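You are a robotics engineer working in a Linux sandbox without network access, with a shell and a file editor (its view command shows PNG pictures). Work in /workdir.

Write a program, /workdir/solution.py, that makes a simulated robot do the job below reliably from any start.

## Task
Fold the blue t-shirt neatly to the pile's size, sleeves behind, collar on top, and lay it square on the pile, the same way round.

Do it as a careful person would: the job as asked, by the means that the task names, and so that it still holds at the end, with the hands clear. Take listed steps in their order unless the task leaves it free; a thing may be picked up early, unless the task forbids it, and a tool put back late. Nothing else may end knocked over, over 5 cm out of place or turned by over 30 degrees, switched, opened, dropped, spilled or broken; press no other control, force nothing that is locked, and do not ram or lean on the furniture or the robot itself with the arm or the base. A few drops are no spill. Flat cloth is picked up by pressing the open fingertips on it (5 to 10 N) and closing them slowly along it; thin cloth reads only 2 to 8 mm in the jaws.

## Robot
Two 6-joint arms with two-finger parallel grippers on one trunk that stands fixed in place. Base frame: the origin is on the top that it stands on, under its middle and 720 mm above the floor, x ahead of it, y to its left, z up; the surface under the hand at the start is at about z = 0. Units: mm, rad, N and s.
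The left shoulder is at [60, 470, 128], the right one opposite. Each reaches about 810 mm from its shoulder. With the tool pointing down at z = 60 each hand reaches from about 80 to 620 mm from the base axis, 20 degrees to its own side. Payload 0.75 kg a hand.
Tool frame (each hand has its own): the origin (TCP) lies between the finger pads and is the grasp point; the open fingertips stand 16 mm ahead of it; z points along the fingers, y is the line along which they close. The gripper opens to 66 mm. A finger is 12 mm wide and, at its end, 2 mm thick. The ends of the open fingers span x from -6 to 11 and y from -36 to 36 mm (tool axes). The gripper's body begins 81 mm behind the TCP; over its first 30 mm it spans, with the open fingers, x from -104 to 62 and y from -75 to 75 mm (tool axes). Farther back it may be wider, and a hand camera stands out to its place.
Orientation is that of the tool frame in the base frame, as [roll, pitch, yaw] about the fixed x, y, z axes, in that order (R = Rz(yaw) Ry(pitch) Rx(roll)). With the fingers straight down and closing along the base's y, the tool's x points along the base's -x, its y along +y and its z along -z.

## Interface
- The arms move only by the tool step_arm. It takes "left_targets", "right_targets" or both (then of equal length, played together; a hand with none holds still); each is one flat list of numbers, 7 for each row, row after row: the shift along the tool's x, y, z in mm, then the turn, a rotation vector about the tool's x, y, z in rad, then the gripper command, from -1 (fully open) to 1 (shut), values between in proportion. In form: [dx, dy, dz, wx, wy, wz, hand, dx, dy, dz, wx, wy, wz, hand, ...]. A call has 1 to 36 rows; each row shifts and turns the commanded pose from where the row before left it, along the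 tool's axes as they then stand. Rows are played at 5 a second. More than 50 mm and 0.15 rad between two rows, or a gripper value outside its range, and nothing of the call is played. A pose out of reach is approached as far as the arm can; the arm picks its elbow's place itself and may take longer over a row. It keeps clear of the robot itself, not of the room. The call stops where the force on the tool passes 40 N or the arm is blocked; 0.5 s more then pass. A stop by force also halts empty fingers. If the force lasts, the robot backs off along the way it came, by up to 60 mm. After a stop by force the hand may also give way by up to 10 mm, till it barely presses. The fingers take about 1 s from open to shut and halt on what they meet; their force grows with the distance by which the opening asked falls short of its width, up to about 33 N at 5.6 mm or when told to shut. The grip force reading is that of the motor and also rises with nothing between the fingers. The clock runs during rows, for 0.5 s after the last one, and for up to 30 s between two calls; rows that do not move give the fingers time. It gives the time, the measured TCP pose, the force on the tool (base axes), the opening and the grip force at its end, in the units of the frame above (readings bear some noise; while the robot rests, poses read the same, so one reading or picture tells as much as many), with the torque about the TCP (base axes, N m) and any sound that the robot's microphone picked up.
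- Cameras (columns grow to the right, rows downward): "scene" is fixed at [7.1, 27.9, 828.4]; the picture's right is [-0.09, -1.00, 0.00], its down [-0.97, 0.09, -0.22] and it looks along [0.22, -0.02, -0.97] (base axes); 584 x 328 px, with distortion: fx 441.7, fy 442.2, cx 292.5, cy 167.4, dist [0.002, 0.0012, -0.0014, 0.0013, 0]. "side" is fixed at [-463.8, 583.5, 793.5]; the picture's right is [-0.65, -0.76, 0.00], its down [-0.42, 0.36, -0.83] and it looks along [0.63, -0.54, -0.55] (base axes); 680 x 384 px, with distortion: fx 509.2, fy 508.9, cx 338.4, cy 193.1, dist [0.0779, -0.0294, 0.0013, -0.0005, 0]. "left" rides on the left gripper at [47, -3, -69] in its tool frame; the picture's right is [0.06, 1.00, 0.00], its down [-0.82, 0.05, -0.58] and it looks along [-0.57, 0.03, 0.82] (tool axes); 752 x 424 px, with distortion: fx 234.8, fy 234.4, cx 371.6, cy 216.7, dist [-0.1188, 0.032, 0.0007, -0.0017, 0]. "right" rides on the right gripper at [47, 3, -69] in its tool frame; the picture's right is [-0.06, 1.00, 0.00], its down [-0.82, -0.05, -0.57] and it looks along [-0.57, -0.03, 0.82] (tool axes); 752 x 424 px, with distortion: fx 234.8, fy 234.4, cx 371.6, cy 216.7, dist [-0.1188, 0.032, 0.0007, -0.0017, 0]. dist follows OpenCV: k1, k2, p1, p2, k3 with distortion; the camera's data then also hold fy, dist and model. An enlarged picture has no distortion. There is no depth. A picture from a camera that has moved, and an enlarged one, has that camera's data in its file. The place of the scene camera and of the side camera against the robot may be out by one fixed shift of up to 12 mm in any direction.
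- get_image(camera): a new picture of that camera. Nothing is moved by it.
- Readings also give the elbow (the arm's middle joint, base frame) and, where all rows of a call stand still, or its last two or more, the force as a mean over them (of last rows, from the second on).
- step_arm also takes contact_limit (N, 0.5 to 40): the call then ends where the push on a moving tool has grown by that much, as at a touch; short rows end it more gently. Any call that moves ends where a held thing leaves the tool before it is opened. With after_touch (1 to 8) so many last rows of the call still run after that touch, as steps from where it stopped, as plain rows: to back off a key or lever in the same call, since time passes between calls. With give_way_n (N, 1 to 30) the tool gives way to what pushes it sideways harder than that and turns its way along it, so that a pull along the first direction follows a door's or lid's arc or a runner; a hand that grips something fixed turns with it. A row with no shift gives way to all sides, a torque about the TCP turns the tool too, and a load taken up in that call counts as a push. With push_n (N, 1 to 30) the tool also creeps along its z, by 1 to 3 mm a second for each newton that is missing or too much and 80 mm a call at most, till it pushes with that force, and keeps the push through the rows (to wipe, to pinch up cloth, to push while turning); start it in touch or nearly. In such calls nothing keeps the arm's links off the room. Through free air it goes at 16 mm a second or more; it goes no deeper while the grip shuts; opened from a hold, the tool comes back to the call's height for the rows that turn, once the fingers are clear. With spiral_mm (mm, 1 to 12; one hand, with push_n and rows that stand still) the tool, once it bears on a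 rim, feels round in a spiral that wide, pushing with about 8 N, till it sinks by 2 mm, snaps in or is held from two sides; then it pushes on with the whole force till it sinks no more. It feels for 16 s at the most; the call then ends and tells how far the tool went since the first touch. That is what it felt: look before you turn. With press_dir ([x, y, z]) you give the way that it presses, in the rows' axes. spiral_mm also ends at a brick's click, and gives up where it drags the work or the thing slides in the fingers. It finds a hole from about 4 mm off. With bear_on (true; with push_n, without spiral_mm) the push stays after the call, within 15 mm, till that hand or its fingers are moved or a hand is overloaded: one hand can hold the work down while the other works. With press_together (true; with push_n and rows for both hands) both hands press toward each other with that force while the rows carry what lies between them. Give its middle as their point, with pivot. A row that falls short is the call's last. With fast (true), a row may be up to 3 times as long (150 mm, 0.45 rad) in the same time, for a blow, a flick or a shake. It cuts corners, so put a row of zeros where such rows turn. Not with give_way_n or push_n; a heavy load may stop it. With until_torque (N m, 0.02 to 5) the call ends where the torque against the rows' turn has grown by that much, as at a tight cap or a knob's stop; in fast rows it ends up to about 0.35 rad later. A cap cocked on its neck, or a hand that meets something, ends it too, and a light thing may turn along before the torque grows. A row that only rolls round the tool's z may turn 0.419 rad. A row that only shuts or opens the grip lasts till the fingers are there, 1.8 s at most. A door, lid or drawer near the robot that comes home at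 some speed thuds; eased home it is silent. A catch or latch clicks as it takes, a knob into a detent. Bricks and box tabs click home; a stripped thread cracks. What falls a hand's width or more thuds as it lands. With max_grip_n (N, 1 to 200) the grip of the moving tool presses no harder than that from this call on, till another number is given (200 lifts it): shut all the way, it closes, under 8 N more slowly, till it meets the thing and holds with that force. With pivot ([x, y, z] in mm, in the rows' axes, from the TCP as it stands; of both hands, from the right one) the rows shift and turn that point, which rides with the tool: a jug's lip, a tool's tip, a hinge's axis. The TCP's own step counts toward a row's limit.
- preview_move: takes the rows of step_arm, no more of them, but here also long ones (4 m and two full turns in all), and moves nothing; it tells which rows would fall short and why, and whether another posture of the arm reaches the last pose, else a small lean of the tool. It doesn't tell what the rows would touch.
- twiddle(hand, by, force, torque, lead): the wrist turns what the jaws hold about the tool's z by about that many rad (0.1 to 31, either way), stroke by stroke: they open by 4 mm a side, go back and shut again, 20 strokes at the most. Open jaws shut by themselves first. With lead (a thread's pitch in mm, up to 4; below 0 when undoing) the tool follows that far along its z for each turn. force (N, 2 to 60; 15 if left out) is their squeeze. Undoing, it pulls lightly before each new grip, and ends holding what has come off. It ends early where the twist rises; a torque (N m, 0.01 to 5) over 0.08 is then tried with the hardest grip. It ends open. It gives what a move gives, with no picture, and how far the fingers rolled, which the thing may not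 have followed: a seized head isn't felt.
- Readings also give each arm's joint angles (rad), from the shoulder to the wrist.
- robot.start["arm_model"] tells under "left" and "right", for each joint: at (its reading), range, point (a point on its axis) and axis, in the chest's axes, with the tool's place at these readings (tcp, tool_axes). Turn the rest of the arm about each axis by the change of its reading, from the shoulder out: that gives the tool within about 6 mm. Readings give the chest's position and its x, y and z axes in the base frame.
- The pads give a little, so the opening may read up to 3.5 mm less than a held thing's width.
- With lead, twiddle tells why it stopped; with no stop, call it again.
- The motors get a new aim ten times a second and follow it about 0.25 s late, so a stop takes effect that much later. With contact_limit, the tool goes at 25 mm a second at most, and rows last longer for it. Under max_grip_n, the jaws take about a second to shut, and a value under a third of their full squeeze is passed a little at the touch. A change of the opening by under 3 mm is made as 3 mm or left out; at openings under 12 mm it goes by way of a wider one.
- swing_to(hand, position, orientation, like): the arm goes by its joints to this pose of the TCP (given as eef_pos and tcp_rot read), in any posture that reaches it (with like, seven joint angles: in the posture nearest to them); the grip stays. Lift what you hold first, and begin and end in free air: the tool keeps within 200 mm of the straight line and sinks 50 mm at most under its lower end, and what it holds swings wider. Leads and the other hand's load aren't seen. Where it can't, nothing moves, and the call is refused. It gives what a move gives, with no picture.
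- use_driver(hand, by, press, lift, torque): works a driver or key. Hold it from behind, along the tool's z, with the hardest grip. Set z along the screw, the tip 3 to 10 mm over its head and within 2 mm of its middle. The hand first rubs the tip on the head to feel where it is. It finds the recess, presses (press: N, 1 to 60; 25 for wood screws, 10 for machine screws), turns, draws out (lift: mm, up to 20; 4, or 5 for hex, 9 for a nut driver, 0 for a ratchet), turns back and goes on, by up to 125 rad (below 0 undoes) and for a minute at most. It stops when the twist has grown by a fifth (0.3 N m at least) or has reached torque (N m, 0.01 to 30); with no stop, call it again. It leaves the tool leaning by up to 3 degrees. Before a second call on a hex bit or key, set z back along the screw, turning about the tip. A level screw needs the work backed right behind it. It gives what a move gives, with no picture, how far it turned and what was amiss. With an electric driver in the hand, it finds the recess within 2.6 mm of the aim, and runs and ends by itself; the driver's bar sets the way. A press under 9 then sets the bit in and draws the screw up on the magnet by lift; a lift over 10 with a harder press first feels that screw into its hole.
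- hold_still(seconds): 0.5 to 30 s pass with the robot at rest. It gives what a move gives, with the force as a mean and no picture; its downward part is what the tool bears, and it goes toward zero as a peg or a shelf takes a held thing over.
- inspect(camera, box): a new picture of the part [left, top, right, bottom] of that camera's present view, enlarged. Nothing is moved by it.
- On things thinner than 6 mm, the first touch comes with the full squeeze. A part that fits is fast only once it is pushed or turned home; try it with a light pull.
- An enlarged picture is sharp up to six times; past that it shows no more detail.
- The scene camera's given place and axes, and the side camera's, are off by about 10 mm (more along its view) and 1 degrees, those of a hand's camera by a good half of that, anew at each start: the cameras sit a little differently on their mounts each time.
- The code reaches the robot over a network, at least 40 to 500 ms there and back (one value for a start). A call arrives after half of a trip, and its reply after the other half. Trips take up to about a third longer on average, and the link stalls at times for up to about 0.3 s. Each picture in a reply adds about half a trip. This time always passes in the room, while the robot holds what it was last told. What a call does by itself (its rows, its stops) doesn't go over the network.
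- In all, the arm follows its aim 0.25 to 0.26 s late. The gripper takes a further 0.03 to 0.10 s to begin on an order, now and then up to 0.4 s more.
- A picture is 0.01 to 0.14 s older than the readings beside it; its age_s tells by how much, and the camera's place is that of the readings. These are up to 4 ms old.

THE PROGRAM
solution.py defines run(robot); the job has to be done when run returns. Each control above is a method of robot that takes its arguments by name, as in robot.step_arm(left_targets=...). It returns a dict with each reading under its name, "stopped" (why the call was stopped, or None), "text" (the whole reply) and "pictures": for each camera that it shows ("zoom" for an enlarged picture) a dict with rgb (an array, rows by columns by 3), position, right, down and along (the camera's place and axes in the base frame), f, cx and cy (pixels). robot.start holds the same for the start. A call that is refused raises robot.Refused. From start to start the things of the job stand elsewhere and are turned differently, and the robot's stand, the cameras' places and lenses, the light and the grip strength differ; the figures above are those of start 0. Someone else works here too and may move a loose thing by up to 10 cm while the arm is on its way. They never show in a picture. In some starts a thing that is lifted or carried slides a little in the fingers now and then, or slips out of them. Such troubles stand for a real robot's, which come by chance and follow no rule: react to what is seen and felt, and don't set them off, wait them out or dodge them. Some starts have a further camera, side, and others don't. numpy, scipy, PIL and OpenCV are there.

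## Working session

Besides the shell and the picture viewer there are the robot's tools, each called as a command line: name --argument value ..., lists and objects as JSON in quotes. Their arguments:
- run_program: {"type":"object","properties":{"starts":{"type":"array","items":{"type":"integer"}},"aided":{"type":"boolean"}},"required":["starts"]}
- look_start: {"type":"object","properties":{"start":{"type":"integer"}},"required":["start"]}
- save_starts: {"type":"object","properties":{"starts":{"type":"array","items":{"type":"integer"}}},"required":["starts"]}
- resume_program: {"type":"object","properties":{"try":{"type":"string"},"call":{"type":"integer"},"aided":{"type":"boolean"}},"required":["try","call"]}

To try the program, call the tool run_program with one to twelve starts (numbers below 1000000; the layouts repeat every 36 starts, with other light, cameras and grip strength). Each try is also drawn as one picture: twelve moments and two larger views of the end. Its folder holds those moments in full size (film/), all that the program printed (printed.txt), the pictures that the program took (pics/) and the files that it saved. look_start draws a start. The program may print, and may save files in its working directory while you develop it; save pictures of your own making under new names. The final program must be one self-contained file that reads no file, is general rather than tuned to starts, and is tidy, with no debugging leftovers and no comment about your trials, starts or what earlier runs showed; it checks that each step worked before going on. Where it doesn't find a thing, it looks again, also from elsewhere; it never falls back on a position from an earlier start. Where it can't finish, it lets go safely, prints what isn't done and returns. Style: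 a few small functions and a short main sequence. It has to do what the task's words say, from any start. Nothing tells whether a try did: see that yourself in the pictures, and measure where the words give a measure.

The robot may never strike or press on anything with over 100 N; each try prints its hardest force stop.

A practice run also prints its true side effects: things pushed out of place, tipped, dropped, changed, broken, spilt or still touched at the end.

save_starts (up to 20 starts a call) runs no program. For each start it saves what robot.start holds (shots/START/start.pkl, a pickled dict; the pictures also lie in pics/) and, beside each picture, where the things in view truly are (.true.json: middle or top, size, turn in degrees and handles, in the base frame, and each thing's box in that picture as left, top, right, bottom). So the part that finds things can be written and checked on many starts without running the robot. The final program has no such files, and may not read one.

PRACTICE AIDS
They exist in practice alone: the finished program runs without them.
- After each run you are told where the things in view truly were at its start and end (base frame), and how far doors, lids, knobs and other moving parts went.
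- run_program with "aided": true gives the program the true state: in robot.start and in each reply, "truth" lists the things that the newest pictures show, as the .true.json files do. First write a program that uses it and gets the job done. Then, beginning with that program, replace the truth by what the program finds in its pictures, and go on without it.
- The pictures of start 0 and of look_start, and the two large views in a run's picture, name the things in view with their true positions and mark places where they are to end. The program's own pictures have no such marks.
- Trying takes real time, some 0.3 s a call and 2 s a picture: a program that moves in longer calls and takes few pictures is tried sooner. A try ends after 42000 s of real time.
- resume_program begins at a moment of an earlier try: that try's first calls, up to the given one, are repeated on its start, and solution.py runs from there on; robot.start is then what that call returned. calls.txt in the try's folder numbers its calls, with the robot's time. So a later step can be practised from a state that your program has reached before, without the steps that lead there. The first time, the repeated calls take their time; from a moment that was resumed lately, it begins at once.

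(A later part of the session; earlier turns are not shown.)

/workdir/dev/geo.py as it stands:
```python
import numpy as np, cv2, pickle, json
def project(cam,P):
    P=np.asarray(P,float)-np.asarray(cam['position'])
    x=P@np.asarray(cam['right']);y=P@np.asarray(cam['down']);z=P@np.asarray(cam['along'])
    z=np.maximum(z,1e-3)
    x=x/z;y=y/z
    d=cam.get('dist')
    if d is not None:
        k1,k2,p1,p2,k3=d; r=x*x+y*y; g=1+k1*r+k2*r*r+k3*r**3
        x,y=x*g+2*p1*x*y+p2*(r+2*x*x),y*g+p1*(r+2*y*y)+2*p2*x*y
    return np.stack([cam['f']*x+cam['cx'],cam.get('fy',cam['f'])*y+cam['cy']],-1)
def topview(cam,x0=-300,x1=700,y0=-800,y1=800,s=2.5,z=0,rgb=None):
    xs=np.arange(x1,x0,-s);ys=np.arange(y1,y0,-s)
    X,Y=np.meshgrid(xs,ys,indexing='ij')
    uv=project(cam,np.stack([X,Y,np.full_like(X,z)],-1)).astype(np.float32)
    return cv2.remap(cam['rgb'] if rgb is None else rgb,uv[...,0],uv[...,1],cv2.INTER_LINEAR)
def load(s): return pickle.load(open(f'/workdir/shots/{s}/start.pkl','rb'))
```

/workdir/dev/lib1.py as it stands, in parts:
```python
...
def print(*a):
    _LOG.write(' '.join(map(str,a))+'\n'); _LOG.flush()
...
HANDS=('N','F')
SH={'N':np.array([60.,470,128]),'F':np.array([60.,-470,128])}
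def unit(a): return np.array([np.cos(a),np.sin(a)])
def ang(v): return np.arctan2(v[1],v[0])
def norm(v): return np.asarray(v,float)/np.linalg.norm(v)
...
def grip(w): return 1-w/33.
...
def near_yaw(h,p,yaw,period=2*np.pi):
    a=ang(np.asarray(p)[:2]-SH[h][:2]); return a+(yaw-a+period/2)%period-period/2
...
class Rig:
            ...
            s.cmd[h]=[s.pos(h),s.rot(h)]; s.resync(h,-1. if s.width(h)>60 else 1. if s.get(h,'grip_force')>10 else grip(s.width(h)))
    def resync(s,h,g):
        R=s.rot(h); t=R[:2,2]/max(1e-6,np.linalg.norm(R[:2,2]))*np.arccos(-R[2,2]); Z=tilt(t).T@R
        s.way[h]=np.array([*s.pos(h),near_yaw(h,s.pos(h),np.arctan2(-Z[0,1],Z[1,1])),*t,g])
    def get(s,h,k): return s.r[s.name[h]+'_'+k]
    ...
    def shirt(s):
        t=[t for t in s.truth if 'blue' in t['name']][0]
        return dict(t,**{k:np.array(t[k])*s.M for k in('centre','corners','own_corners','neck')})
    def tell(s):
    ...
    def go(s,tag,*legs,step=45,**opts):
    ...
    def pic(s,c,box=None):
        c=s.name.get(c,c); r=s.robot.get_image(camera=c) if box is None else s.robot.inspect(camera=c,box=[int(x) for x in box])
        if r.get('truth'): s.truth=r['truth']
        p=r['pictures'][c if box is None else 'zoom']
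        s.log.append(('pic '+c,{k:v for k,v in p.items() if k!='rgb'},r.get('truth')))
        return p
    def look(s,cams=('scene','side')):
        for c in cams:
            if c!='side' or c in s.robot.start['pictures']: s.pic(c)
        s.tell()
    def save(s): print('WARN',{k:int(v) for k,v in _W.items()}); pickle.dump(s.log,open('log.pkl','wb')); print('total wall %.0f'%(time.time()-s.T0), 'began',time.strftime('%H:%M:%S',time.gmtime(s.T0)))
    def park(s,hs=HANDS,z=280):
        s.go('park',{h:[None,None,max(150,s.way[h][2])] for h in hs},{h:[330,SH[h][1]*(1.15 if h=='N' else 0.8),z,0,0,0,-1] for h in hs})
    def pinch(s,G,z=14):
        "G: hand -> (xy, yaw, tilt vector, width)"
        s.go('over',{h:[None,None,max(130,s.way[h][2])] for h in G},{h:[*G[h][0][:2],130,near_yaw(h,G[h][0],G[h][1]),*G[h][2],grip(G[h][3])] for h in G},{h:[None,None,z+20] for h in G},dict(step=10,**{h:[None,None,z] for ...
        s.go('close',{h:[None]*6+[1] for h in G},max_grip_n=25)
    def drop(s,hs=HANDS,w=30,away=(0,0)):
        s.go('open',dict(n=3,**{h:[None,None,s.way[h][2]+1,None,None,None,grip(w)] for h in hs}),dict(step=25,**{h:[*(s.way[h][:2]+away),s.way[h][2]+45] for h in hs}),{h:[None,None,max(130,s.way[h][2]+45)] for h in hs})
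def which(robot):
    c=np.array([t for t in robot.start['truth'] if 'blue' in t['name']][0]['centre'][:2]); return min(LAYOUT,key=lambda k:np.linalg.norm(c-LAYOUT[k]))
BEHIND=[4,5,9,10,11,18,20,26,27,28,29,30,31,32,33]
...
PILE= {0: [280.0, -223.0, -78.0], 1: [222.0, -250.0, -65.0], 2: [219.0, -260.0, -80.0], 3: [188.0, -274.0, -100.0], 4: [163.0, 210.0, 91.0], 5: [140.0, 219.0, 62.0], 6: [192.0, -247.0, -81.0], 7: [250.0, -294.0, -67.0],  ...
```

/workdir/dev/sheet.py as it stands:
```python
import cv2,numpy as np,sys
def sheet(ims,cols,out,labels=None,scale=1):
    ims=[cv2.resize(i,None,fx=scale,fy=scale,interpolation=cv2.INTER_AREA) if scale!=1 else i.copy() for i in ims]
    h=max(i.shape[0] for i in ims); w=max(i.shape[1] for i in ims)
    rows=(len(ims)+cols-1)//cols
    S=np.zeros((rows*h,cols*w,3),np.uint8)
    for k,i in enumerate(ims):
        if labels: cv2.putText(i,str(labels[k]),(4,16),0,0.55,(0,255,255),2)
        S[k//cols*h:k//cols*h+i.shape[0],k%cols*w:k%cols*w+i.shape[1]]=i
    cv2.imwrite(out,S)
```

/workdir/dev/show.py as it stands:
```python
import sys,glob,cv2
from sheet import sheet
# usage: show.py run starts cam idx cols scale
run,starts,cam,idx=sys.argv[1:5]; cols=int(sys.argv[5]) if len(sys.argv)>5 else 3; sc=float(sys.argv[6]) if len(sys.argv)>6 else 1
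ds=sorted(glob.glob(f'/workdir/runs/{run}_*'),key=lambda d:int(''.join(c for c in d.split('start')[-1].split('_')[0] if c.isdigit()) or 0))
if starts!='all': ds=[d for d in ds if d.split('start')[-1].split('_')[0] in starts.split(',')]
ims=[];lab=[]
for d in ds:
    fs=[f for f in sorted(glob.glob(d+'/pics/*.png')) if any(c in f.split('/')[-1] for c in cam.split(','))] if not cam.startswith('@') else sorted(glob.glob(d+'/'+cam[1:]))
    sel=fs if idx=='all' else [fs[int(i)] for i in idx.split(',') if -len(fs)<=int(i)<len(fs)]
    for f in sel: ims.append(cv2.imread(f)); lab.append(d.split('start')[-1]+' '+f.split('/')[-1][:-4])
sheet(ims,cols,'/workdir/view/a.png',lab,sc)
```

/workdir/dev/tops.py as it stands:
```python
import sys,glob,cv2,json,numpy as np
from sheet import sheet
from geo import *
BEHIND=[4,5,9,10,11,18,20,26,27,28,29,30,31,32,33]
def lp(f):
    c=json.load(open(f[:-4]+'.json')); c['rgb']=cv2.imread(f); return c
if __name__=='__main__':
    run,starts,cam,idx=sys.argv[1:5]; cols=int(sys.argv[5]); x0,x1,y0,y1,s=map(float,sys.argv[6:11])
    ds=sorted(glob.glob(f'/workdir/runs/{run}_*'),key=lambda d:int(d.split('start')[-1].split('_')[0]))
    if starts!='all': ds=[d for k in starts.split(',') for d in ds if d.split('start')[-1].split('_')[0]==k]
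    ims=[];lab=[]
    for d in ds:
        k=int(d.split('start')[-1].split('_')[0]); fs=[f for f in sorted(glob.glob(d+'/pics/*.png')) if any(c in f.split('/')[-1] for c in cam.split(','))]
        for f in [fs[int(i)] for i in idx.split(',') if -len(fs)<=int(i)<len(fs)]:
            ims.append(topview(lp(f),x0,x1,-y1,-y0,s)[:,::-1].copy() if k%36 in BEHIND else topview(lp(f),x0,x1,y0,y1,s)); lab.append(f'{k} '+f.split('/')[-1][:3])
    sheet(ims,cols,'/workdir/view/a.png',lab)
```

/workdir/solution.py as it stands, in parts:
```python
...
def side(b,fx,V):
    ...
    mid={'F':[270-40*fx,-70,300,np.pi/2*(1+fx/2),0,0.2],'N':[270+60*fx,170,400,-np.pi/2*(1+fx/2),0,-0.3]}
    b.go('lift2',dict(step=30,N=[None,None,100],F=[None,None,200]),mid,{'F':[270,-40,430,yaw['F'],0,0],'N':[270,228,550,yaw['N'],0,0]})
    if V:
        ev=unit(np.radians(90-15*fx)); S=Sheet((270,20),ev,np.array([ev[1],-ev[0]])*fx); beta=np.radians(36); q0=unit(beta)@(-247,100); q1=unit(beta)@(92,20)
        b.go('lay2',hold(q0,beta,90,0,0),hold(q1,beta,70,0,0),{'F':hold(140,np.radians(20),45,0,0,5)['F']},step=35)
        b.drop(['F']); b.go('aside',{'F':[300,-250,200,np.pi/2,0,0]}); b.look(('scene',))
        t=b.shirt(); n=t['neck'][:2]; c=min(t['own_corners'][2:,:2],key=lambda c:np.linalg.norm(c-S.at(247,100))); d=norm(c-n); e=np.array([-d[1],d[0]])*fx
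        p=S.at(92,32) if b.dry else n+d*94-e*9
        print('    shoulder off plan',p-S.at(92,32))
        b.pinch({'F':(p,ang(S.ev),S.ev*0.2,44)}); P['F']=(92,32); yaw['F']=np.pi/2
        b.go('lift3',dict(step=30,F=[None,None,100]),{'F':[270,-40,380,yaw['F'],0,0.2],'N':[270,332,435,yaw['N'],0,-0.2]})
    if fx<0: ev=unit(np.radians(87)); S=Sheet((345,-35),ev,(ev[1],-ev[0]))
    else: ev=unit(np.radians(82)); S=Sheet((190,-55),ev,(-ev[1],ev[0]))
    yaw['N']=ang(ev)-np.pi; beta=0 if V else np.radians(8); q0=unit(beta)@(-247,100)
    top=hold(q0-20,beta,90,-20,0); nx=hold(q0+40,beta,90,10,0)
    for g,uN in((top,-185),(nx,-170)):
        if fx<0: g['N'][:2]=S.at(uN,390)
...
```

View /workdir/view/b.png

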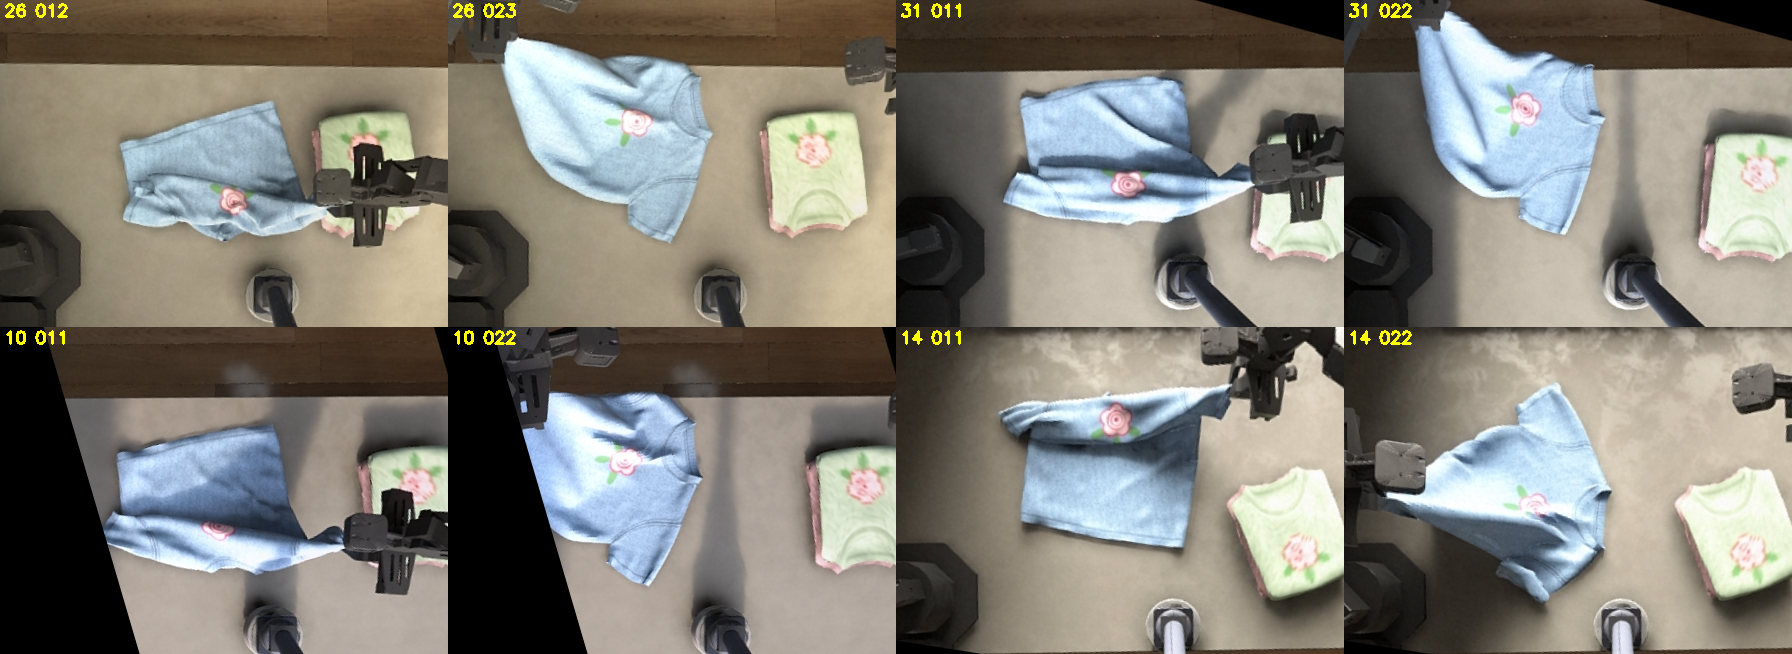

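```bash
cd /workdir/dev; python3 - <<'E'
s=open('lib1.py').read()
s=s.replace('''    def resync(s,h,g):''','''    def flip(s):
        s.m=-s.m; s.M=np.array([1.,s.m,1]); s.name=dict(zip(HANDS,('left','right')[::s.m])); Y=np.array([1.,-1,1]); o=dict(zip(HANDS,HANDS[::-1]))
        s.cmd={h:[s.cmd[o[h]][0]*Y,Y[:,None]*s.cmd[o[h]][1]*Y] for h in HANDS}; s.way={h:s.way[o[h]]*(1,-1,1,-1,1,-1,1) for h in HANDS}
    def resync(s,h,g):''')
s=s.replace('''    def pinch(s,G,z=14):''','''    def pinch(s,G,z=14,**opts):''')
s=s.replace('''grip(G[h][3])] for h in G},{h:[None,None,z+20] for h in G},dict(step=10,**{h:[None,None,z] for h in G}))
        s.go('close',{h:[None]*6+[1] for h in G},max_grip_n=25)''','''grip(G[h][3])] for h in G})
        for h in G: s.pic(h)
        s.go('near',{h:[None,None,55] for h in G})
        for h in G: s.pic(h)
        s.go('down',{h:[None,None,z+20] for h in G},dict(step=10,**{h:[None,None,z] for h in G}))
        s.go('close',{h:[None]*6+[1] for h in G},max_grip_n=25,**opts)''')
s=s.replace("s.log.append(('pic '+c,{k:v for k,v in p.items() if k!='rgb'},r.get('truth')))","s.log.append(('pic '+c,{k:v for k,v in p.items() if k!='rgb'},r.get('truth'),s.m))")
open('lib1.py','w').write(s)
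E
cat > e9.py <<'E'
U=97
def perp(v): return np.array([-v[1],v[0]])
def cuffs(b,fx,Y,edge):
    t=b.shirt(); A,B=t['own_corners'][2:,:2]
    ex=norm(B-A); ey=perp(ex)*b.m
    b.go('pre',{h:[220,SH[h][1]*0.55,260,0,0,0] for h in HANDS})
    G=[(A+ex*8-ey*14,ang(ex),ex*0.3,50),(B+ex*6-ey*10,ang(-ex),-ex*0.3,44)]
    b.pinch(dict(zip('FN',G if A[1]<B[1] else G[::-1])))
    X=min(375,edge-60) if fx>0 else 160
    def hold(x,half,z,lean): return {h:[x,Y+s*half,z,-s*np.pi/2,0,-s*lean] for h,s in (('N',1),('F',-1))}
    b.go('lift1',dict(step=30,**{h:[None,None,100] for h in HANDS}),hold(270,160,280,0.5),hold(X-40*fx,210,400,0.6),dict(step=25,**hold(X-10*fx,228,360,0.5)),dict(step=15,**hold(X,228,320,0.4)))
    b.go('lay1',hold(X-90*fx,228,260,0.4),{'F':[X-225*fx,Y-228,130,None,0,0.4],'N':[max(190,X-225*fx),Y+228,140,None,0,-0.3]},{'N':[None,Y+210,70 if Y>50 else 110]})
    b.drop(['N']); b.go('look',{'N':[280,Y+170,300,-np.pi/2,0,0,-1]}); b.look(('scene','N'))
class Sheet:
    def __init__(s,O,ev,eu): s.O,s.ev,s.eu=np.array(O,float),np.array(ev),np.array(eu)
    def at(s,u,v): return s.O+s.eu*u+s.ev*v
    def uv(s,p): return np.array([s.eu,s.ev])@(p[:2]-s.O)
    def held(s,P,q,beta,alpha,shift=0,z0=12):
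        n=unit(beta); D=np.dot(n,P)-q; p=np.array(P)+n*(D*(np.cos(alpha)-1)+shift)
        return [*s.at(*p),z0+D*np.sin(alpha)]
def collar(b,fx,y0,kept):
    t=b.shirt(); H=t['own_corners'][:2,:2]; H=H[np.argsort(H[:,1])]
    if b.dry: H=np.array([[275+fx*95,y0-25],[275+fx*95,y0+285]])
    u=norm(H[1]-H[0]); v=np.array([u[1],-u[0]])*fx
    b.pinch({'N':(H[0]+u*(157-U)-v*15,ang(-v),-v*0.3,40)})
    P={'F':(232,108),'N':(U,407)}; yaw={'F':np.pi/2*(1+fx),'N':-np.pi/2}
    def hold(q,beta,alpha,shift,lean,dz=0):
        g={h:S.held(P[h],q,beta,np.radians(alpha),shift)+[yaw[h],*(-S.eu*lean)] for h in HANDS}
        for h in g: g[h][2]+=dz
        return g
    mid={'F':[270-40*fx,y0-70,300,np.pi/2*(1+fx/2),0,0.2],'N':[270+60*fx,y0+170,400,-np.pi/2*(1+fx/2),0,-0.3]}
    b.go('lift2',dict(step=30,N=[None,None,100],F=[None,None,200]),mid,{'F':[270-30*fx,y0-40,440,yaw['F'],0,0],'N':[270-30*fx,y0+265,520,yaw['N'],0,0]})
    ev=unit(np.radians(90-15*fx)); S=Sheet((215 if fx>0 else 310,y0+10),ev,np.array([ev[1],-ev[0]])*fx); beta=np.radians(36); q0=unit(beta)@(-247,100); q1=unit(beta)@(U,20)
    top=hold(q0,beta,90,0,0)
    for h in top: top[h][0]=np.clip(top[h][0],130,455)
    b.go('lay2',top,hold(q1,beta,70,0,0),{'F':hold(140,np.radians(20),45,0,0,5)['F']},step=35)
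    b.drop(['F']); b.go('aside',{'F':[S.at(U,0)[0],y0-130,250,np.pi/2,0,0,-1]}); b.look(('scene','F'))
    t=b.shirt(); n=t['neck'][:2]; c=t['own_corners'][5-kept,:2]; d=norm(n-c); d=unit(ang(d)+np.radians(20)*fx); e=perp(d)*fx
    p=S.at(U,34) if b.dry else n+d*U+e*24
    print('    shoulder off plan',p-S.at(U,34),'turn',np.degrees(ang(e)-ang(ev)),'span',np.linalg.norm(n-c))
    b.pinch({'F':(p,ang(S.ev if b.dry else e),S.ev*0.2,44)})
    b.go('lift3',dict(step=30,F=[None,None,100]),{'F':[270,y0-40,390,np.pi/2,0,0.2],'N':[270,y0+331,390,-np.pi/2,0,-0.2]})
def slay(b,S,kept,over,path):
    V={'F':35,'N':406}; yaw={'F':ang(S.ev),'N':ang(-S.ev)}; d={'F':0,'N':0}
    def hold(s,z,lean=0): return {h:[*S.at(s-U+d[h],V[h]),z,yaw[h],*(unit(yaw[h])*0.15-S.eu*lean)] for h in HANDS}
    b.go('top',hold(195,370),dict(n=3,F=[])); b.look(('side',))
    b.go('flap',hold(90,305),hold(-10,230),hold(-over,200),step=30); b.look(('scene','side','F','N'))
    C=b.shirt()['own_corners']; hem=min(C[:2],key=lambda c:c[2]); cuff=C[5-kept]
    e={'N':S.uv(hem)[0]+U-(157-U),'F':S.uv(cuff)[0]+U-(247-U)}; print('    flap off',e,'v',S.uv(hem)[1]-422,S.uv(cuff)[1]-100)
    if not b.dry: d={h:np.clip(e[h],-40,40) for h in e}
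    P=[[(0,190),(40,158),(115,85),(172,38)],[(0,190),(60,165),(135,105),(175,50)],[(10,180),(35,150),(110,70),(160,32)]][path]
    b.go('panel',*[hold(s,z,l) for (s,z),l in zip(P,(0,0.1,0.3,0.5))],dict(step=12,**hold(2*U-4,28,0.5)),step=25); b.look(('scene','F','N'))
    b.drop(away=S.eu*20); A,B=[S.at(U+d[h],V[h]) for h in 'FN']; ev=norm(B-A); eu=perp(ev)*np.sign(perp(ev)@S.eu)
    S=Sheet(A-eu*U-ev*V['F'],ev,eu)
    b.go('look',{'F':[*S.at(0,-20),330,ang(S.ev),0,0,-1],'N':[*(S.at(0,420)+(60,0)),330,ang(-S.ev),0,0,-1]}); b.look(('F','N')); b.park(); b.look(('scene',))
    t=b.shirt(); print('    strip',[S.uv(c).round().tolist() for c in (*t['own_corners'],t['neck'])])
    return S
def pair(c,a,half,z,lean,roll=0):
    "hands on either side of c across the direction a, N to its left; lean = (N, F)"
    w=perp(a)
    return {h:[*(c+w*s*half),z,near_yaw(h,c,ang(-w*s)),*(-w*s*l+a*roll)] for h,s,l in(('N',1,lean[0]),('F',-1,lean[1]))}
def ending(b,S,k,w,path,roll):
    x,y,a=PILE[k]; pc=np.array([x,y*b.m]); e=unit(np.radians(a+90))*(1,b.m); sg=np.sign(e[0]); half=72; Z=42; v0=236
    c=S.at(0,v0); a0=-S.ev*sg; a1=e*sg; l0=(0.55,0.55) if perp(a0)[0]>0 else (0.9,0.2); l1=(0.8,0.25)
    G=pair(c,a0,half,0,l0); b.pinch({h:(G[h][:2],G[h][3],G[h][4:6],w) for h in HANDS},z=13)
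    turn=(ang(a1)-ang(a0)+np.pi)%(2*np.pi)-np.pi
    at=lambda s,z,r=0:pair(pc+e*s,a1,half,Z+z,l1,r*sg)
    s0=165 if sg>0 else 140; cs=pc+e*s0; c1=c-S.ev*(110 if S.ev[1]>0 else 0); H=v0+Z+25
    b.go('lift',dict(step=25,**pair(c+(c1-c)*0.1,a0,half,90,l0)),pair(c1,a0,half,H-30,l0),step=30); b.look(('side',))
    b.go('carry',*[pair(c1+(cs-c1)*f,unit(ang(a0)+turn*f),half,H,np.array(l0)*(1-f)+np.array(l1)*f) for f in(0.25,0.5,0.75,1)],dict(n=4,**at(s0,v0-[22,-5][path])),step=30); b.look(('side','scene','F','N'))
    P=[[(74,195),(-40,95)],[(40,185),(-45,110)]][path]
    b.go('lay',at(*P[0]),at(*P[1],roll*0.6),dict(step=15,**at(-108,36,roll)),step=25); b.look(('scene',))
    b.drop(w=30,away=-e*15); b.park(['N']); b.go('look',{'F':[*(pc+(0,-130)),330,np.pi/2,0,0,-1]}); b.look(('F',)); b.park(['F']); b.look()
    t=b.shirt(); print('    final',[(np.array([e,perp(e)])@(c[:2]-pc)).round().tolist() for c in (*t['own_corners'],t['neck'])])
EDGE={4:455,5:415,9:445,10:415,11:400,18:410,20:450,26:435,27:440,28:440,29:430,30:430,31:440,32:440,33:395}
def corners(k,m):
    x,y,a=PILE[k]; e=unit(np.radians(a+90)); return np.array([(np.array([x,y])+e*i*120+perp(e)*j*100)*(1,m) for i in(-1,1) for j in(-1,1)])
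def run(robot):
    k=which(robot); m=-1 if k in BEHIND else 1; fx=-m; edge=EDGE.get(k,540)
    i=[0,2,3,8,7,17,4,9,20,26,10,31].index(k); K1=i in(6,8,9,10)
    b=Rig(robot,-m if K1 else m); kept=3 if K1 else 2; C=corners(k,m)
    print('K1',K1,'i',i)
    cuffs(b,fx,0 if K1 else 130,edge); collar(b,fx,-250 if K1 else 0,kept)
    if fx<0:
        ev=unit(np.radians(105)); O=np.array([360.,-100])
        while any(-12<(c-O)@ev and abs((c-O)@perp(ev))<115 for c in C) or O[1]<C[:,1].max()-30: O+=(0,5)
        S=Sheet(O,ev,perp(ev))
    elif K1: S=Sheet((min(edge-110,310),-(C[:,1].max()+15)-422),(0,1),(1,0))
    else: ev=unit(np.radians(80)); S=Sheet((min(edge-110,310)-60,C[:,1].max()+15),ev,-perp(ev))
    print('    strip at',S.O)
    S=slay(b,S,kept,(30,55)[i%2],i%3)
    if K1: b.flip(); Y=np.array([1,-1]); S=Sheet(S.O*Y,S.ev*Y,S.eu*Y)
    ending(b,S,k,(44,58)[i//3%2],i//2%2,0.35 if fx>0 or i%2 else 0)
    b.save()
E
cat lib1.py e9.py > ../solution.py; for k in 0 2 3 8 7 17 4 9 20 26 10 31; do python3 fake.py $k; echo $k $(grep -c UNREACH /tmp/log.txt) $(grep "strip at" /tmp/log.txt) $(grep clock /tmp/log.txt | tail -1 | cut -d' ' -f5) $(grep WARN /tmp/log.txt | tr -d "'() " | tr ',' ' ' | awk '{for(i=1;i<NF;i+=2){split($(i+1),a,":"); if(a[2]+0<-18) printf "%s/%s ",$i,$(i+1)}}'); done
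```

```text
0 0 strip at [360. -90.] 90.9 WARN{lift1/baseN:-42
2 0 strip at [ 360. -100.] 91.9 WARN{lift1/baseN:-42 lay/baseF:-46 open/baseF:-50 park/baseF:-50 look/baseF:-54}
3 0 strip at [ 360. -100.] 90.7 WARN{lift1/baseN:-42 lay/baseF:-33 open/baseF:-33 park/baseF:-32 look/baseF:-46}
8 0 strip at [360. -75.] 93.3 WARN{lift1/baseN:-42 lay/baseF:-38 open/baseF:-53 park/baseF:-53 look/baseF:-37}
7 0 strip at [ 360. -100.] 92.5 WARN{lift1/baseN:-42 open/baseF:-24 park/baseF:-24
17 0 strip at [360. -60.] 93.1 WARN{lift1/baseN:-42 lay/baseF:-31 open/baseF:-46 park/baseF:-46 look/baseF:-32}
4 0 strip at [ 310. -329.1] 91.5 WARN{over/hands:-19 down/tableN:-25 close/tableN:-25 lay2/baseF:-27 carry/poleN:-19
9 0 strip at [250. -67.9] 90.5 down/tableN:-34 close/tableN:-34 carry/poleN:-21
20 0 strip at [ 310. -276.4] 91.5 WARN{over/hands:-19 down/tableN:-25 close/tableN:-25 lay2/baseF:-27 lift/hands:-19 carry/hands:-20 carry/baseF:-30 lay/baseF:-30}
26 0 strip at [ 310. -369.9] 91.1 WARN{over/hands:-19 down/tableN:-25 close/tableN:-25 lay2/baseF:-27
10 0 strip at [ 305. -280.1] 90.9 down/tableN:-25 close/tableN:-25 lay2/baseF:-27 carry/hands:-19 carry/baseF:-42 lay/baseF:-41}
31 0 strip at [ 250. -102.9] 91.1 down/tableN:-34 close/tableN:-34 carry/poleN:-19
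```

```bash
cd /workdir/dev; sed -i 's/else (0.9,0.2); l1/else (0.62,0.4); l1/; s/pc+(0,-130)),330/pc+(60,-90)),330/' e9.py; cat lib1.py e9.py > ../solution.py; python3 fake.py 9; grep -c UNREACH /tmp/log.txt
```

```text
0
```

run_program --starts '[0,2,3,8,7,17,4,9,20,26,10,31]' --aided true

```text
start 0: the program ran to its end; ended at 108 s after 75 calls; force stops 0; side effects: none; picture: runs/011_start0/film.png
truly, at the start (base frame, mm): blue t-shirt middle [229.0, 65.0, 25.0], its own corners (two of the hem, then the upper outer ends) [[196.0, 89.0, 2.0], [222.0, 31.0, 39.0], [220.0, -44.0, 18.0], [208.0, 180.0, 1.0]], the middle of its top edge [329.0, -20.0, 5.0], 23% lying open; folded t-shirt middle [280.0, -223.0, 31.0], turned -78.0 degrees; folded t-shirt middle [290.0, -211.0, 10.0], turned -81.0 degrees
truly, at the end (base frame, mm): blue t-shirt middle [234.0, 273.0, 19.0], its own corners (two of the hem, then the upper outer ends) [[246.0, 318.0, 13.0], [148.0, 307.0, 1.0], [100.0, 222.0, 2.0], [375.0, 307.0, 11.0]], the middle of its top edge [177.0, 167.0, 2.0], 28% lying open; folded t-shirt middle [280.0, -223.0, 31.0], turned -78.0 degrees; folded t-shirt middle [290.0, -211.0, 10.0], turned -81.0 degrees

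start 2: the program ran to its end; ended at 145 s after 75 calls; force stops 0; side effects: none; picture: runs/011_start2/film.png
truly, at the start (base frame, mm): blue t-shirt middle [245.0, 20.0, 25.0], its own corners (two of the hem, then the upper outer ends) [[205.0, 24.0, 2.0], [257.0, -13.0, 39.0], [294.0, -79.0, 18.0], [169.0, 108.0, 1.0]], the middle of its top edge [375.0, -3.0, 5.0], 22% lying open; folded t-shirt middle [219.0, -260.0, 31.0], turned -80.0 degrees; folded t-shirt middle [230.0, -248.0, 10.0], turned -83.0 degrees
truly, at the end (base frame, mm): blue t-shirt middle [236.0, 268.0, 19.0], its own corners (two of the hem, then the upper outer ends) [[209.0, 306.0, 31.0], [131.0, 284.0, 21.0], [121.0, 300.0, 1.0], [367.0, 312.0, 10.0]], the middle of its top edge [193.0, 163.0, 2.0], 26% lying open; folded t-shirt middle [219.0, -260.0, 31.0], turned -80.0 degrees; folded t-shirt middle [230.0, -248.0, 10.0], turned -83.0 degrees

start 3: the program ran to its end; ended at 122 s after 75 calls; force stops 0; side effects: none; picture: runs/011_start3/film.png
truly, at the start (base frame, mm): blue t-shirt middle [216.0, 14.0, 25.0], its own corners (two of the hem, then the upper outer ends) [[185.0, 40.0, 2.0], [207.0, -20.0, 39.0], [200.0, -94.0, 18.0], [203.0, 130.0, 1.0]], the middle of its top edge [310.0, -77.0, 5.0], 22% lying open; folded t-shirt middle [188.0, -274.0, 31.0], turned -100.0 degrees; folded t-shirt middle [198.0, -277.0, 10.0], turned -103.0 degrees
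truly, at the end (base frame, mm): blue t-shirt middle [227.0, 270.0, 21.0], its own corners (two of the hem, then the upper outer ends) [[260.0, 365.0, 2.0], [230.0, 310.0, 20.0], [94.0, 285.0, 2.0], [351.0, 292.0, 9.0]], the middle of its top edge [145.0, 166.0, 4.0], 27% lying open; folded t-shirt middle [188.0, -274.0, 31.0], turned -100.0 degrees; folded t-shirt middle [198.0, -277.0, 10.0], turned -103.0 degrees

start 8: the program ran to its end; ended at 116 s after 75 calls; force stops 0; side effects: none; picture: runs/011_start8/film.png
truly, at the start (base frame, mm): blue t-shirt middle [259.0, 81.0, 25.0], its own corners (two of the hem, then the upper outer ends) [[220.0, 91.0, 2.0], [266.0, 47.0, 39.0], [295.0, -22.0, 18.0], [194.0, 179.0, 1.0]], the middle of its top edge [385.0, 43.0, 5.0], 23% lying open; folded t-shirt middle [224.0, -260.0, 31.0], turned -60.0 degrees; folded t-shirt middle [229.0, -255.0, 10.0], turned -62.0 degrees
truly, at the end (base frame, mm): blue t-shirt middle [234.0, 286.0, 20.0], its own corners (two of the hem, then the upper outer ends) [[228.0, 348.0, 12.0], [160.0, 327.0, 2.0], [108.0, 230.0, 20.0], [363.0, 317.0, 9.0]], the middle of its top edge [186.0, 170.0, 2.0], 29% lying open; folded t-shirt middle [224.0, -260.0, 31.0], turned -60.0 degrees; folded t-shirt middle [229.0, -255.0, 10.0], turned -62.0 degrees

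start 7: the program ran to its end; ended at 118 s after 75 calls; force stops 0; side effects: none; picture: runs/011_start7/film.png
truly, at the start (base frame, mm): blue t-shirt middle [247.0, 34.0, 25.0], its own corners (two of the hem, then the upper outer ends) [[206.0, 35.0, 2.0], [260.0, 2.0, 39.0], [302.0, -60.0, 18.0], [164.0, 117.0, 1.0]], the middle of its top edge [377.0, 22.0, 5.0], 22% lying open; folded t-shirt middle [250.0, -294.0, 31.0], turned -67.0 degrees; folded t-shirt middle [258.0, -287.0, 10.0], turned -69.0 degrees
truly, at the end (base frame, mm): blue t-shirt middle [242.0, 258.0, 19.0], its own corners (two of the hem, then the upper outer ends) [[249.0, 323.0, 29.0], [189.0, 278.0, 22.0], [126.0, 247.0, 1.0], [359.0, 315.0, 8.0]], the middle of its top edge [200.0, 141.0, 2.0], 26% lying open; folded t-shirt middle [250.0, -294.0, 31.0], turned -67.0 degrees; folded t-shirt middle [258.0, -287.0, 10.0], turned -69.0 degrees

start 17: the program ran to its end; ended at 124 s after 75 calls; force stops 0; side effects: none; picture: runs/011_start17/film.png
truly, at the start (base frame, mm): blue t-shirt middle [286.0, 87.0, 25.0], its own corners (two of the hem, then the upper outer ends) [[247.0, 96.0, 2.0], [293.0, 53.0, 39.0], [322.0, -16.0, 18.0], [221.0, 185.0, 1.0]], the middle of its top edge [412.0, 49.0, 5.0], 23% lying open; folded t-shirt middle [220.0, -252.0, 31.0], turned -56.0 degrees; folded t-shirt middle [225.0, -247.0, 10.0], turned -59.0 degrees
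truly, at the end (base frame, mm): blue t-shirt middle [253.0, 301.0, 20.0], its own corners (two of the hem, then the upper outer ends) [[276.0, 414.0, 2.0], [231.0, 355.0, 10.0], [122.0, 311.0, 1.0], [366.0, 315.0, 7.0]], the middle of its top edge [152.0, 206.0, 2.0], 26% lying open; folded t-shirt middle [220.0, -252.0, 31.0], turned -56.0 degrees; folded t-shirt middle [225.0, -247.0, 10.0], turned -59.0 degrees

start 4: the program ran to its end; ended at 113 s after 75 calls; force stops 0; side effects: none; picture: runs/011_start4/film.png
truly, at the start (base frame, mm): blue t-shirt middle [202.0, -61.0, 25.0], its own corners (two of the hem, then the upper outer ends) [[240.0, -75.0, 2.0], [199.0, -27.0, 39.0], [178.0, 46.0, 18.0], [255.0, -166.0, 1.0]], the middle of its top edge [82.0, -9.0, 5.0], 22% lying open; folded t-shirt middle [163.0, 210.0, 31.0], turned 91.0 degrees
truly, at the end (base frame, mm): blue t-shirt middle [252.0, -278.0, 21.0], its own corners (two of the hem, then the upper outer ends) [[245.0, -394.0, 12.0], [241.0, -198.0, 2.0], [132.0, -237.0, 7.0], [437.0, -201.0, 16.0]], the middle of its top edge [249.0, -358.0, 25.0], 28% lying open; folded t-shirt middle [163.0, 210.0, 31.0], turned 91.0 degrees; folded t-shirt middle [153.0, 206.0, 10.0], turned 88.0 degrees

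start 9: the program ran to its end; ended at 109 s after 75 calls; force stops 0; side effects: none; picture: runs/011_start9/film.png
truly, at the start (base frame, mm): blue t-shirt middle [189.0, -71.0, 25.0], its own corners (two of the hem, then the upper outer ends) [[225.0, -91.0, 2.0], [192.0, -36.0, 39.0], [183.0, 38.0, 18.0], [225.0, -182.0, 1.0]], the middle of its top edge [79.0, -1.0, 5.0], 23% lying open; folded t-shirt middle [170.0, 185.0, 31.0], turned 89.0 degrees; folded t-shirt middle [160.0, 183.0, 10.0], turned 87.0 degrees
truly, at the end (base frame, mm): blue t-shirt middle [335.0, -302.0, 20.0], its own corners (two of the hem, then the upper outer ends) [[353.0, -357.0, 29.0], [422.0, -345.0, 2.0], [444.0, -309.0, 1.0], [197.0, -357.0, 10.0]], the middle of its top edge [359.0, -173.0, 2.0], 28% lying open; folded t-shirt middle [170.0, 185.0, 31.0], turned 89.0 degrees; folded t-shirt middle [160.0, 183.0, 10.0], turned 87.0 degrees

start 20: the program ran to its end; ended at 103 s after 75 calls; force stops 0; side effects: none; picture: runs/011_start20/film.png
truly, at the start (base frame, mm): blue t-shirt middle [230.0, -15.0, 25.0], its own corners (two of the hem, then the upper outer ends) [[266.0, -33.0, 2.0], [231.0, 20.0, 39.0], [221.0, 94.0, 18.0], [269.0, -125.0, 1.0]], the middle of its top edge [117.0, 52.0, 5.0], 23% lying open; folded t-shirt middle [230.0, 285.0, 31.0], turned 103.0 degrees; folded t-shirt middle [220.0, 273.0, 10.0], turned 101.0 degrees
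truly, at the end (base frame, mm): blue t-shirt middle [244.0, -274.0, 21.0], its own corners (two of the hem, then the upper outer ends) [[262.0, -365.0, 2.0], [274.0, -271.0, 1.0], [125.0, -245.0, 7.0], [429.0, -201.0, 19.0]], the middle of its top edge [242.0, -357.0, 11.0], 28% lying open; folded t-shirt middle [230.0, 285.0, 31.0], turned 103.0 degrees; folded t-shirt middle [220.0, 273.0, 10.0], turned 101.0 degrees

start 26: the program ran to its end; ended at 135 s after 75 calls; force stops 0; side effects: none; picture: runs/011_start26/film.png
truly, at the start (base frame, mm): blue t-shirt middle [175.0, -92.0, 25.0], its own corners (two of the hem, then the upper outer ends) [[206.0, -119.0, 2.0], [185.0, -59.0, 39.0], [193.0, 16.0, 18.0], [186.0, -209.0, 1.0]], the middle of its top edge [82.0, 0.0, 5.0], 22% lying open; folded t-shirt middle [235.0, 181.0, 31.0], turned 83.0 degrees; folded t-shirt middle [225.0, 184.0, 10.0], turned 81.0 degrees
truly, at the end (base frame, mm): blue t-shirt middle [260.0, -281.0, 18.0], its own corners (two of the hem, then the upper outer ends) [[260.0, -375.0, 9.0], [232.0, -239.0, 5.0], [139.0, -235.0, 1.0], [438.0, -186.0, 13.0]], the middle of its top edge [254.0, -364.0, 18.0], 29% lying open; folded t-shirt middle [235.0, 181.0, 31.0], turned 83.0 degrees; folded t-shirt middle [225.0, 184.0, 10.0], turned 81.0 degrees

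start 10: the program ran to its end; ended at 123 s after 75 calls; force stops 0; side effects: none; picture: runs/011_start10/film.png
truly, at the start (base frame, mm): blue t-shirt middle [193.0, -71.0, 25.0], its own corners (two of the hem, then the upper outer ends) [[223.0, -99.0, 2.0], [204.0, -38.0, 39.0], [212.0, 36.0, 18.0], [203.0, -188.0, 1.0]], the middle of its top edge [102.0, 23.0, 5.0], 23% lying open; folded t-shirt middle [231.0, 267.0, 31.0], turned 85.0 degrees; folded t-shirt middle [221.0, 268.0, 10.0], turned 82.0 degrees
truly, at the end (base frame, mm): blue t-shirt middle [261.0, -269.0, 17.0], its own corners (two of the hem, then the upper outer ends) [[289.0, -360.0, 7.0], [226.0, -234.0, 1.0], [147.0, -218.0, 1.0], [455.0, -201.0, 11.0]], the middle of its top edge [263.0, -352.0, 16.0], 29% lying open; folded t-shirt middle [231.0, 267.0, 31.0], turned 85.0 degrees; folded t-shirt middle [221.0, 268.0, 10.0], turned 82.0 degrees

start 31: the program ran to its end; ended at 138 s after 75 calls; force stops 0; side effects: none; picture: runs/011_start31/film.png
truly, at the start (base frame, mm): blue t-shirt middle [188.0, -22.0, 25.0], its own corners (two of the hem, then the upper outer ends) [[226.0, -35.0, 2.0], [184.0, 12.0, 38.0], [162.0, 84.0, 18.0], [242.0, -126.0, 1.0]], the middle of its top edge [66.0, 28.0, 5.0], 23% lying open; folded t-shirt middle [154.0, 226.0, 31.0], turned 94.0 degrees; folded t-shirt middle [142.0, 220.0, 10.0], turned 91.0 degrees
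truly, at the end (base frame, mm): blue t-shirt middle [353.0, -258.0, 14.0], its own corners (two of the hem, then the upper outer ends) [[363.0, -296.0, 20.0], [428.0, -303.0, -14.0], [400.0, -216.0, -66.0], [269.0, -349.0, 8.0]], the middle of its top edge [349.0, -182.0, 2.0], 22% lying open; folded t-shirt middle [154.0, 226.0, 31.0], turned 94.0 degrees; folded t-shirt middle [142.0, 220.0, 10.0], turned 91.0 degrees
```

```bash
cd /workdir/dev; python3 tops.py 011 0,2,4,9 scene 1,2,3,4,5 5 -20 580 -420 520 2.6; for k in 0 4; do grep -E "^(close|lift|lay2|top|flap|panel|open)|SHORT|TEXT|off plan|flap off| w [0-9.]+ gf" ../runs/011_start$k/log.txt | cut -c1-130 | awk '/wall/{t=$1} /gf/{if(t!="" ){printf "%s %s w%s | ",t,$1,$(NF-2)}} !/wall/&&!/gf/{print}' | cut -c1-900; echo; done
```

```text
close N w3.0 | close F w3.2 | lift1 N w3.0 | lift1 F w3.2 | lift1 N w3.0 | lift1 F w3.2 | open N w30.0 | open N w66.0 | open N w40.2 | open N w40.2 | open N w40.4 | close N w3.4 | lift2 N w3.2 | lift2 F w3.2 | lay2 N w3.2 | lay2 F w3.2 | open F w30.2 | open F w66.0 |     shoulder off plan [-67.7  -5.7] turn -8.04116959683517 span 260.2844597743015
open F w44.0 | open F w44.0 | open F w44.0 | close F w0.0 | lift3 N w3.2 | lift3 F w0.0 | top N w3.2 | top F w0.0 | flap N w3.2 | flap F w0.0 |     flap off {'N': np.float64(27.148604737649748), 'F': np.float64(-171.20597412632588)} v 4.999941465317988 279.3314483151198
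panel N w3.2 | panel F w0.0 | open N w30.0 | open F w30.0 | open N w66.0 | open F w66.0 | open N w66.0 | open F w66.0 | open N w44.0 | open F w44.0 | open N w44.0 | open F w44.0 | open N w44.0 | open F w44.2 | close N w0.0 | close F w0.0 | lift N w0.0 | lift F w0.0 | lift N w0.0 | lift F w0.0 | lift N w0.0 | lift F w0.0 | open N w30.0 | open F w30.0 | open N w66.0 | open F w66.0 | open F w66.0 | 

close N w1.7 | close F w5.4 | lift1 N w1.4 | lift1 F w3.4 | lift1 N w1.4 | lift1 F w3.4 | open N w29.6 | open N w65.6 | open N w39.4 | open N w39.4 | open N w38.8 | close N w0.0 | lift2 N w0.0 | lift2 F w3.4 | lay2 N w0.0 | lay2 F w3.4 | open F w30.3 | open F w66.0 |     shoulder off plan [  30.3 -146.2] turn -10.719156116545069 span 169.01183390520322
open F w43.9 | open F w43.9 | open F w43.9 | close F w0.0 | lift3 N w0.0 | lift3 F w0.0 | top N w0.0 | top F w0.0 | flap N w0.0 | flap F w0.0 |     flap off {'N': np.float64(-32.0), 'F': np.float64(-231.0)} v -290.9209417118868 -7.920941711886826
panel N w0.0 | panel F w0.0 | open N w29.9 | open F w29.9 | open N w66.0 | open F w66.0 | open N w66.0 | open F w66.0 | open N w43.9 | open F w43.9 | open N w43.9 | open F w43.9 | open N w43.2 | open F w42.8 | close N w0.0 | close F w0.0 | lift N w0.0 | lift F w0.0 | lift N w0.0 | lift F w0.0 | lift N w0.0 | lift F w0.0 | open N w29.9 | open F w29.9 | open N w66.0 | open F w66.0 | open F w66.0 | 
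```

View /workdir/view/a.png

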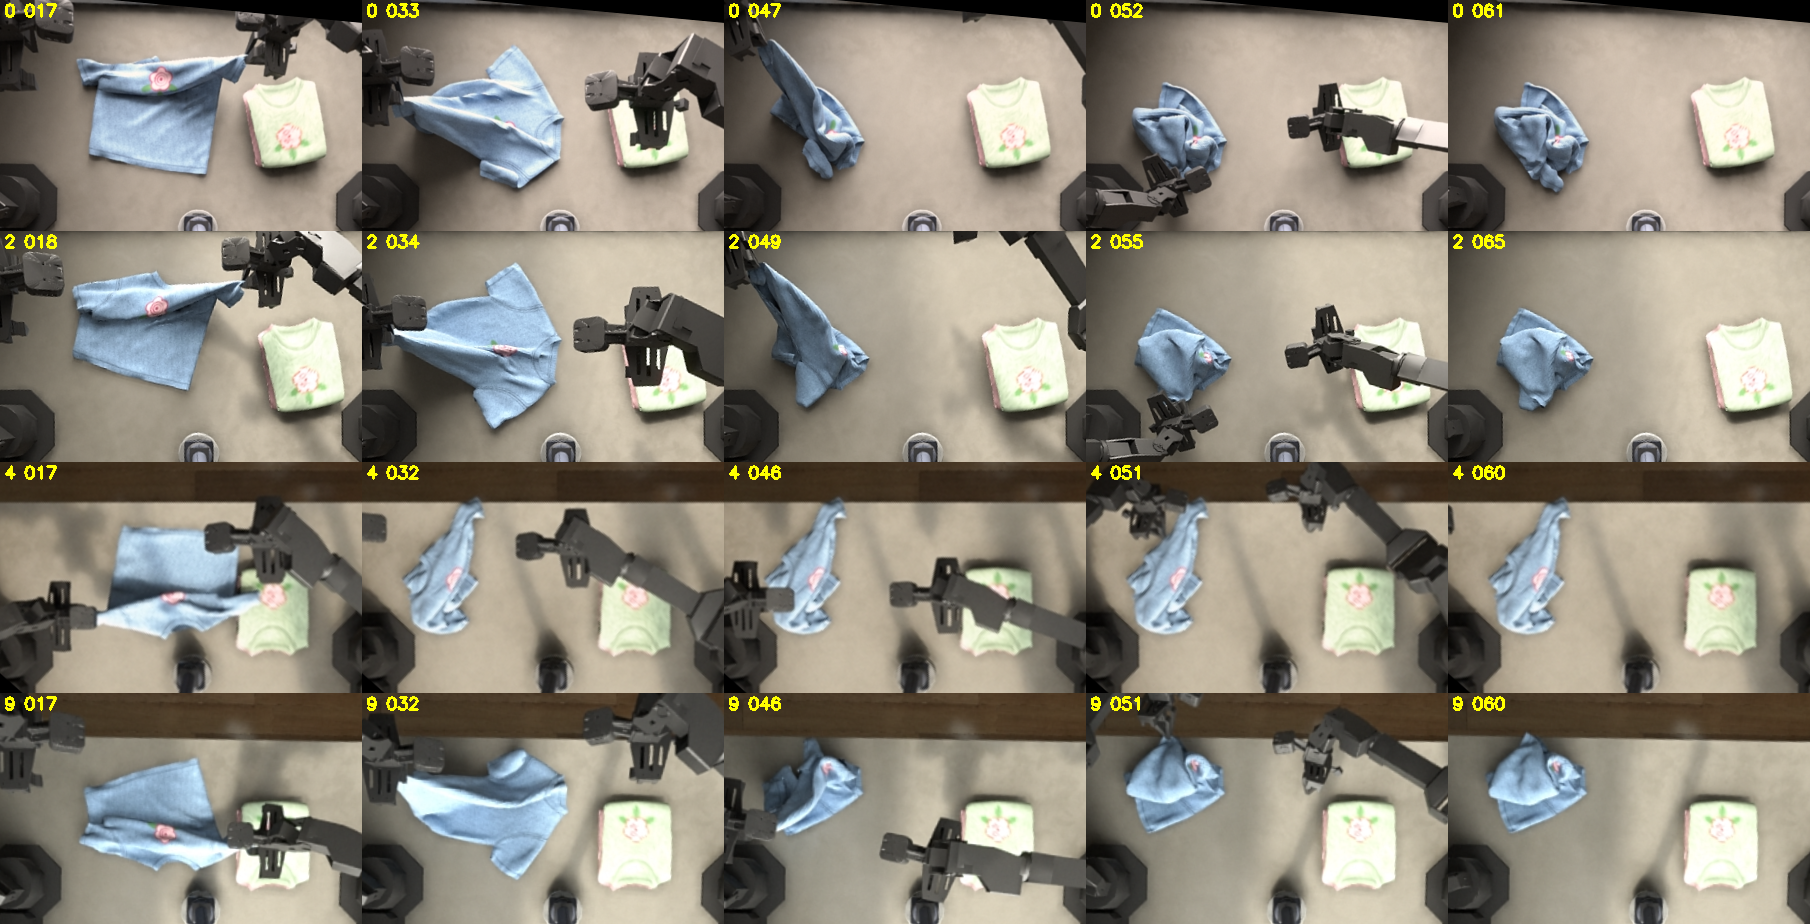

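```bash
cd /workdir/dev; ls ../runs/011_start2/pics | grep png | tr '\n' ' '; grep -A3 -E "^(down|close)" ../runs/011_start4/log.txt | sed -n 8,16p | cut -c1-150; python3 - <<'E'
import pickle
L=pickle.load(open('../runs/011_start2/log.pkl','rb'))
for e in L:
    if e[0].startswith('pic'): print(e[0],e[1].keys(),e[2]); break
E
python3 show.py 011 2,9 left,right 2,3,4,5,6,7,8,9,10,11 5 0.5
```

```text
000_left.png 000_right.png 000_scene.png 000_side.png 004_right.png 005_left.png 007_right.png 008_left.png 018_scene.png 019_left.png 021_left.png 024_left.png 034_scene.png 035_right.png 037_right.png 040_right.png 046_side.png 049_scene.png 050_side.png 051_right.png 052_left.png 055_scene.png 056_right.png 057_left.png 061_right.png 062_left.png 065_scene.png 068_left.png 069_right.png 071_left.png 072_right.png 078_side.png 080_side.png 081_scene.png 082_right.png 083_left.png 085_scene.png 090_right.png 092_scene.png 093_side.png --
down wall 42 clock 34.0 
    N cmd [ 360. -112.   14.] off [ 3.5 -2.   7.4] rot [-0.4 -0.7  0. ] tilt 24 F [10.0, -15.5, 12.3] w 38.8 gf 0
close wall 39 clock 35.4 
    N cmd [ 360. -112.   14.] off [ 4.4  1.3 -0.2] rot [ 0.6 -0.8  0.1] tilt 23 F [2.3, -3.2, 6.2] w 0.0 gf 21
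lift2 wall 109 clock 39.5 
    N cmd [240.  15. 520.] off [ -0.4  -8.6 -10.9] rot [ 1.7 -0.3  0. ] tilt 56 F [5.8, -15.2, 17.8] w 0.0 gf 22
--
down wall 1 clock 54.7 
pic right dict_keys(['position', 'right', 'down', 'along', 'f', 'cx', 'cy', 'fy', 'dist', 'model', 'age_s']) [{'name': 'blue t-shirt', 'centre': [245.0, 20.0, 25.0], 'corners': [[132.0, 64.0, 9.0], [217.0, -76.0, 16.0], [376.0, -13.0, 5.0], [172.0, 146.0, 10.0]], 'top_z': 73.0, 'own_corners': [[205.0, 24.0, 2.0], [257.0, -13.0, 39.0], [294.0, -79.0, 18.0], [169.0, 108.0, 1.0]], 'lies_open': 0.22, 'neck': [375.0, -3.0, 5.0]}, {'name': 'folded t-shirt', 'centre': [219.0, -260.0, 31.0], 'size': [189.0, 229.0, 21.0], 'yaw': -80.0, 'tilt': 0, 'foot_top_z': [21.0, 42.0]}, {'name': 'folded t-shirt', 'centre': [230.0, -248.0, 10.0], 'size': [189.0, 229.0, 21.0], 'yaw': -83.0, 'tilt': 0, 'foot_top_z': [-2.0, 22.0]}]
```

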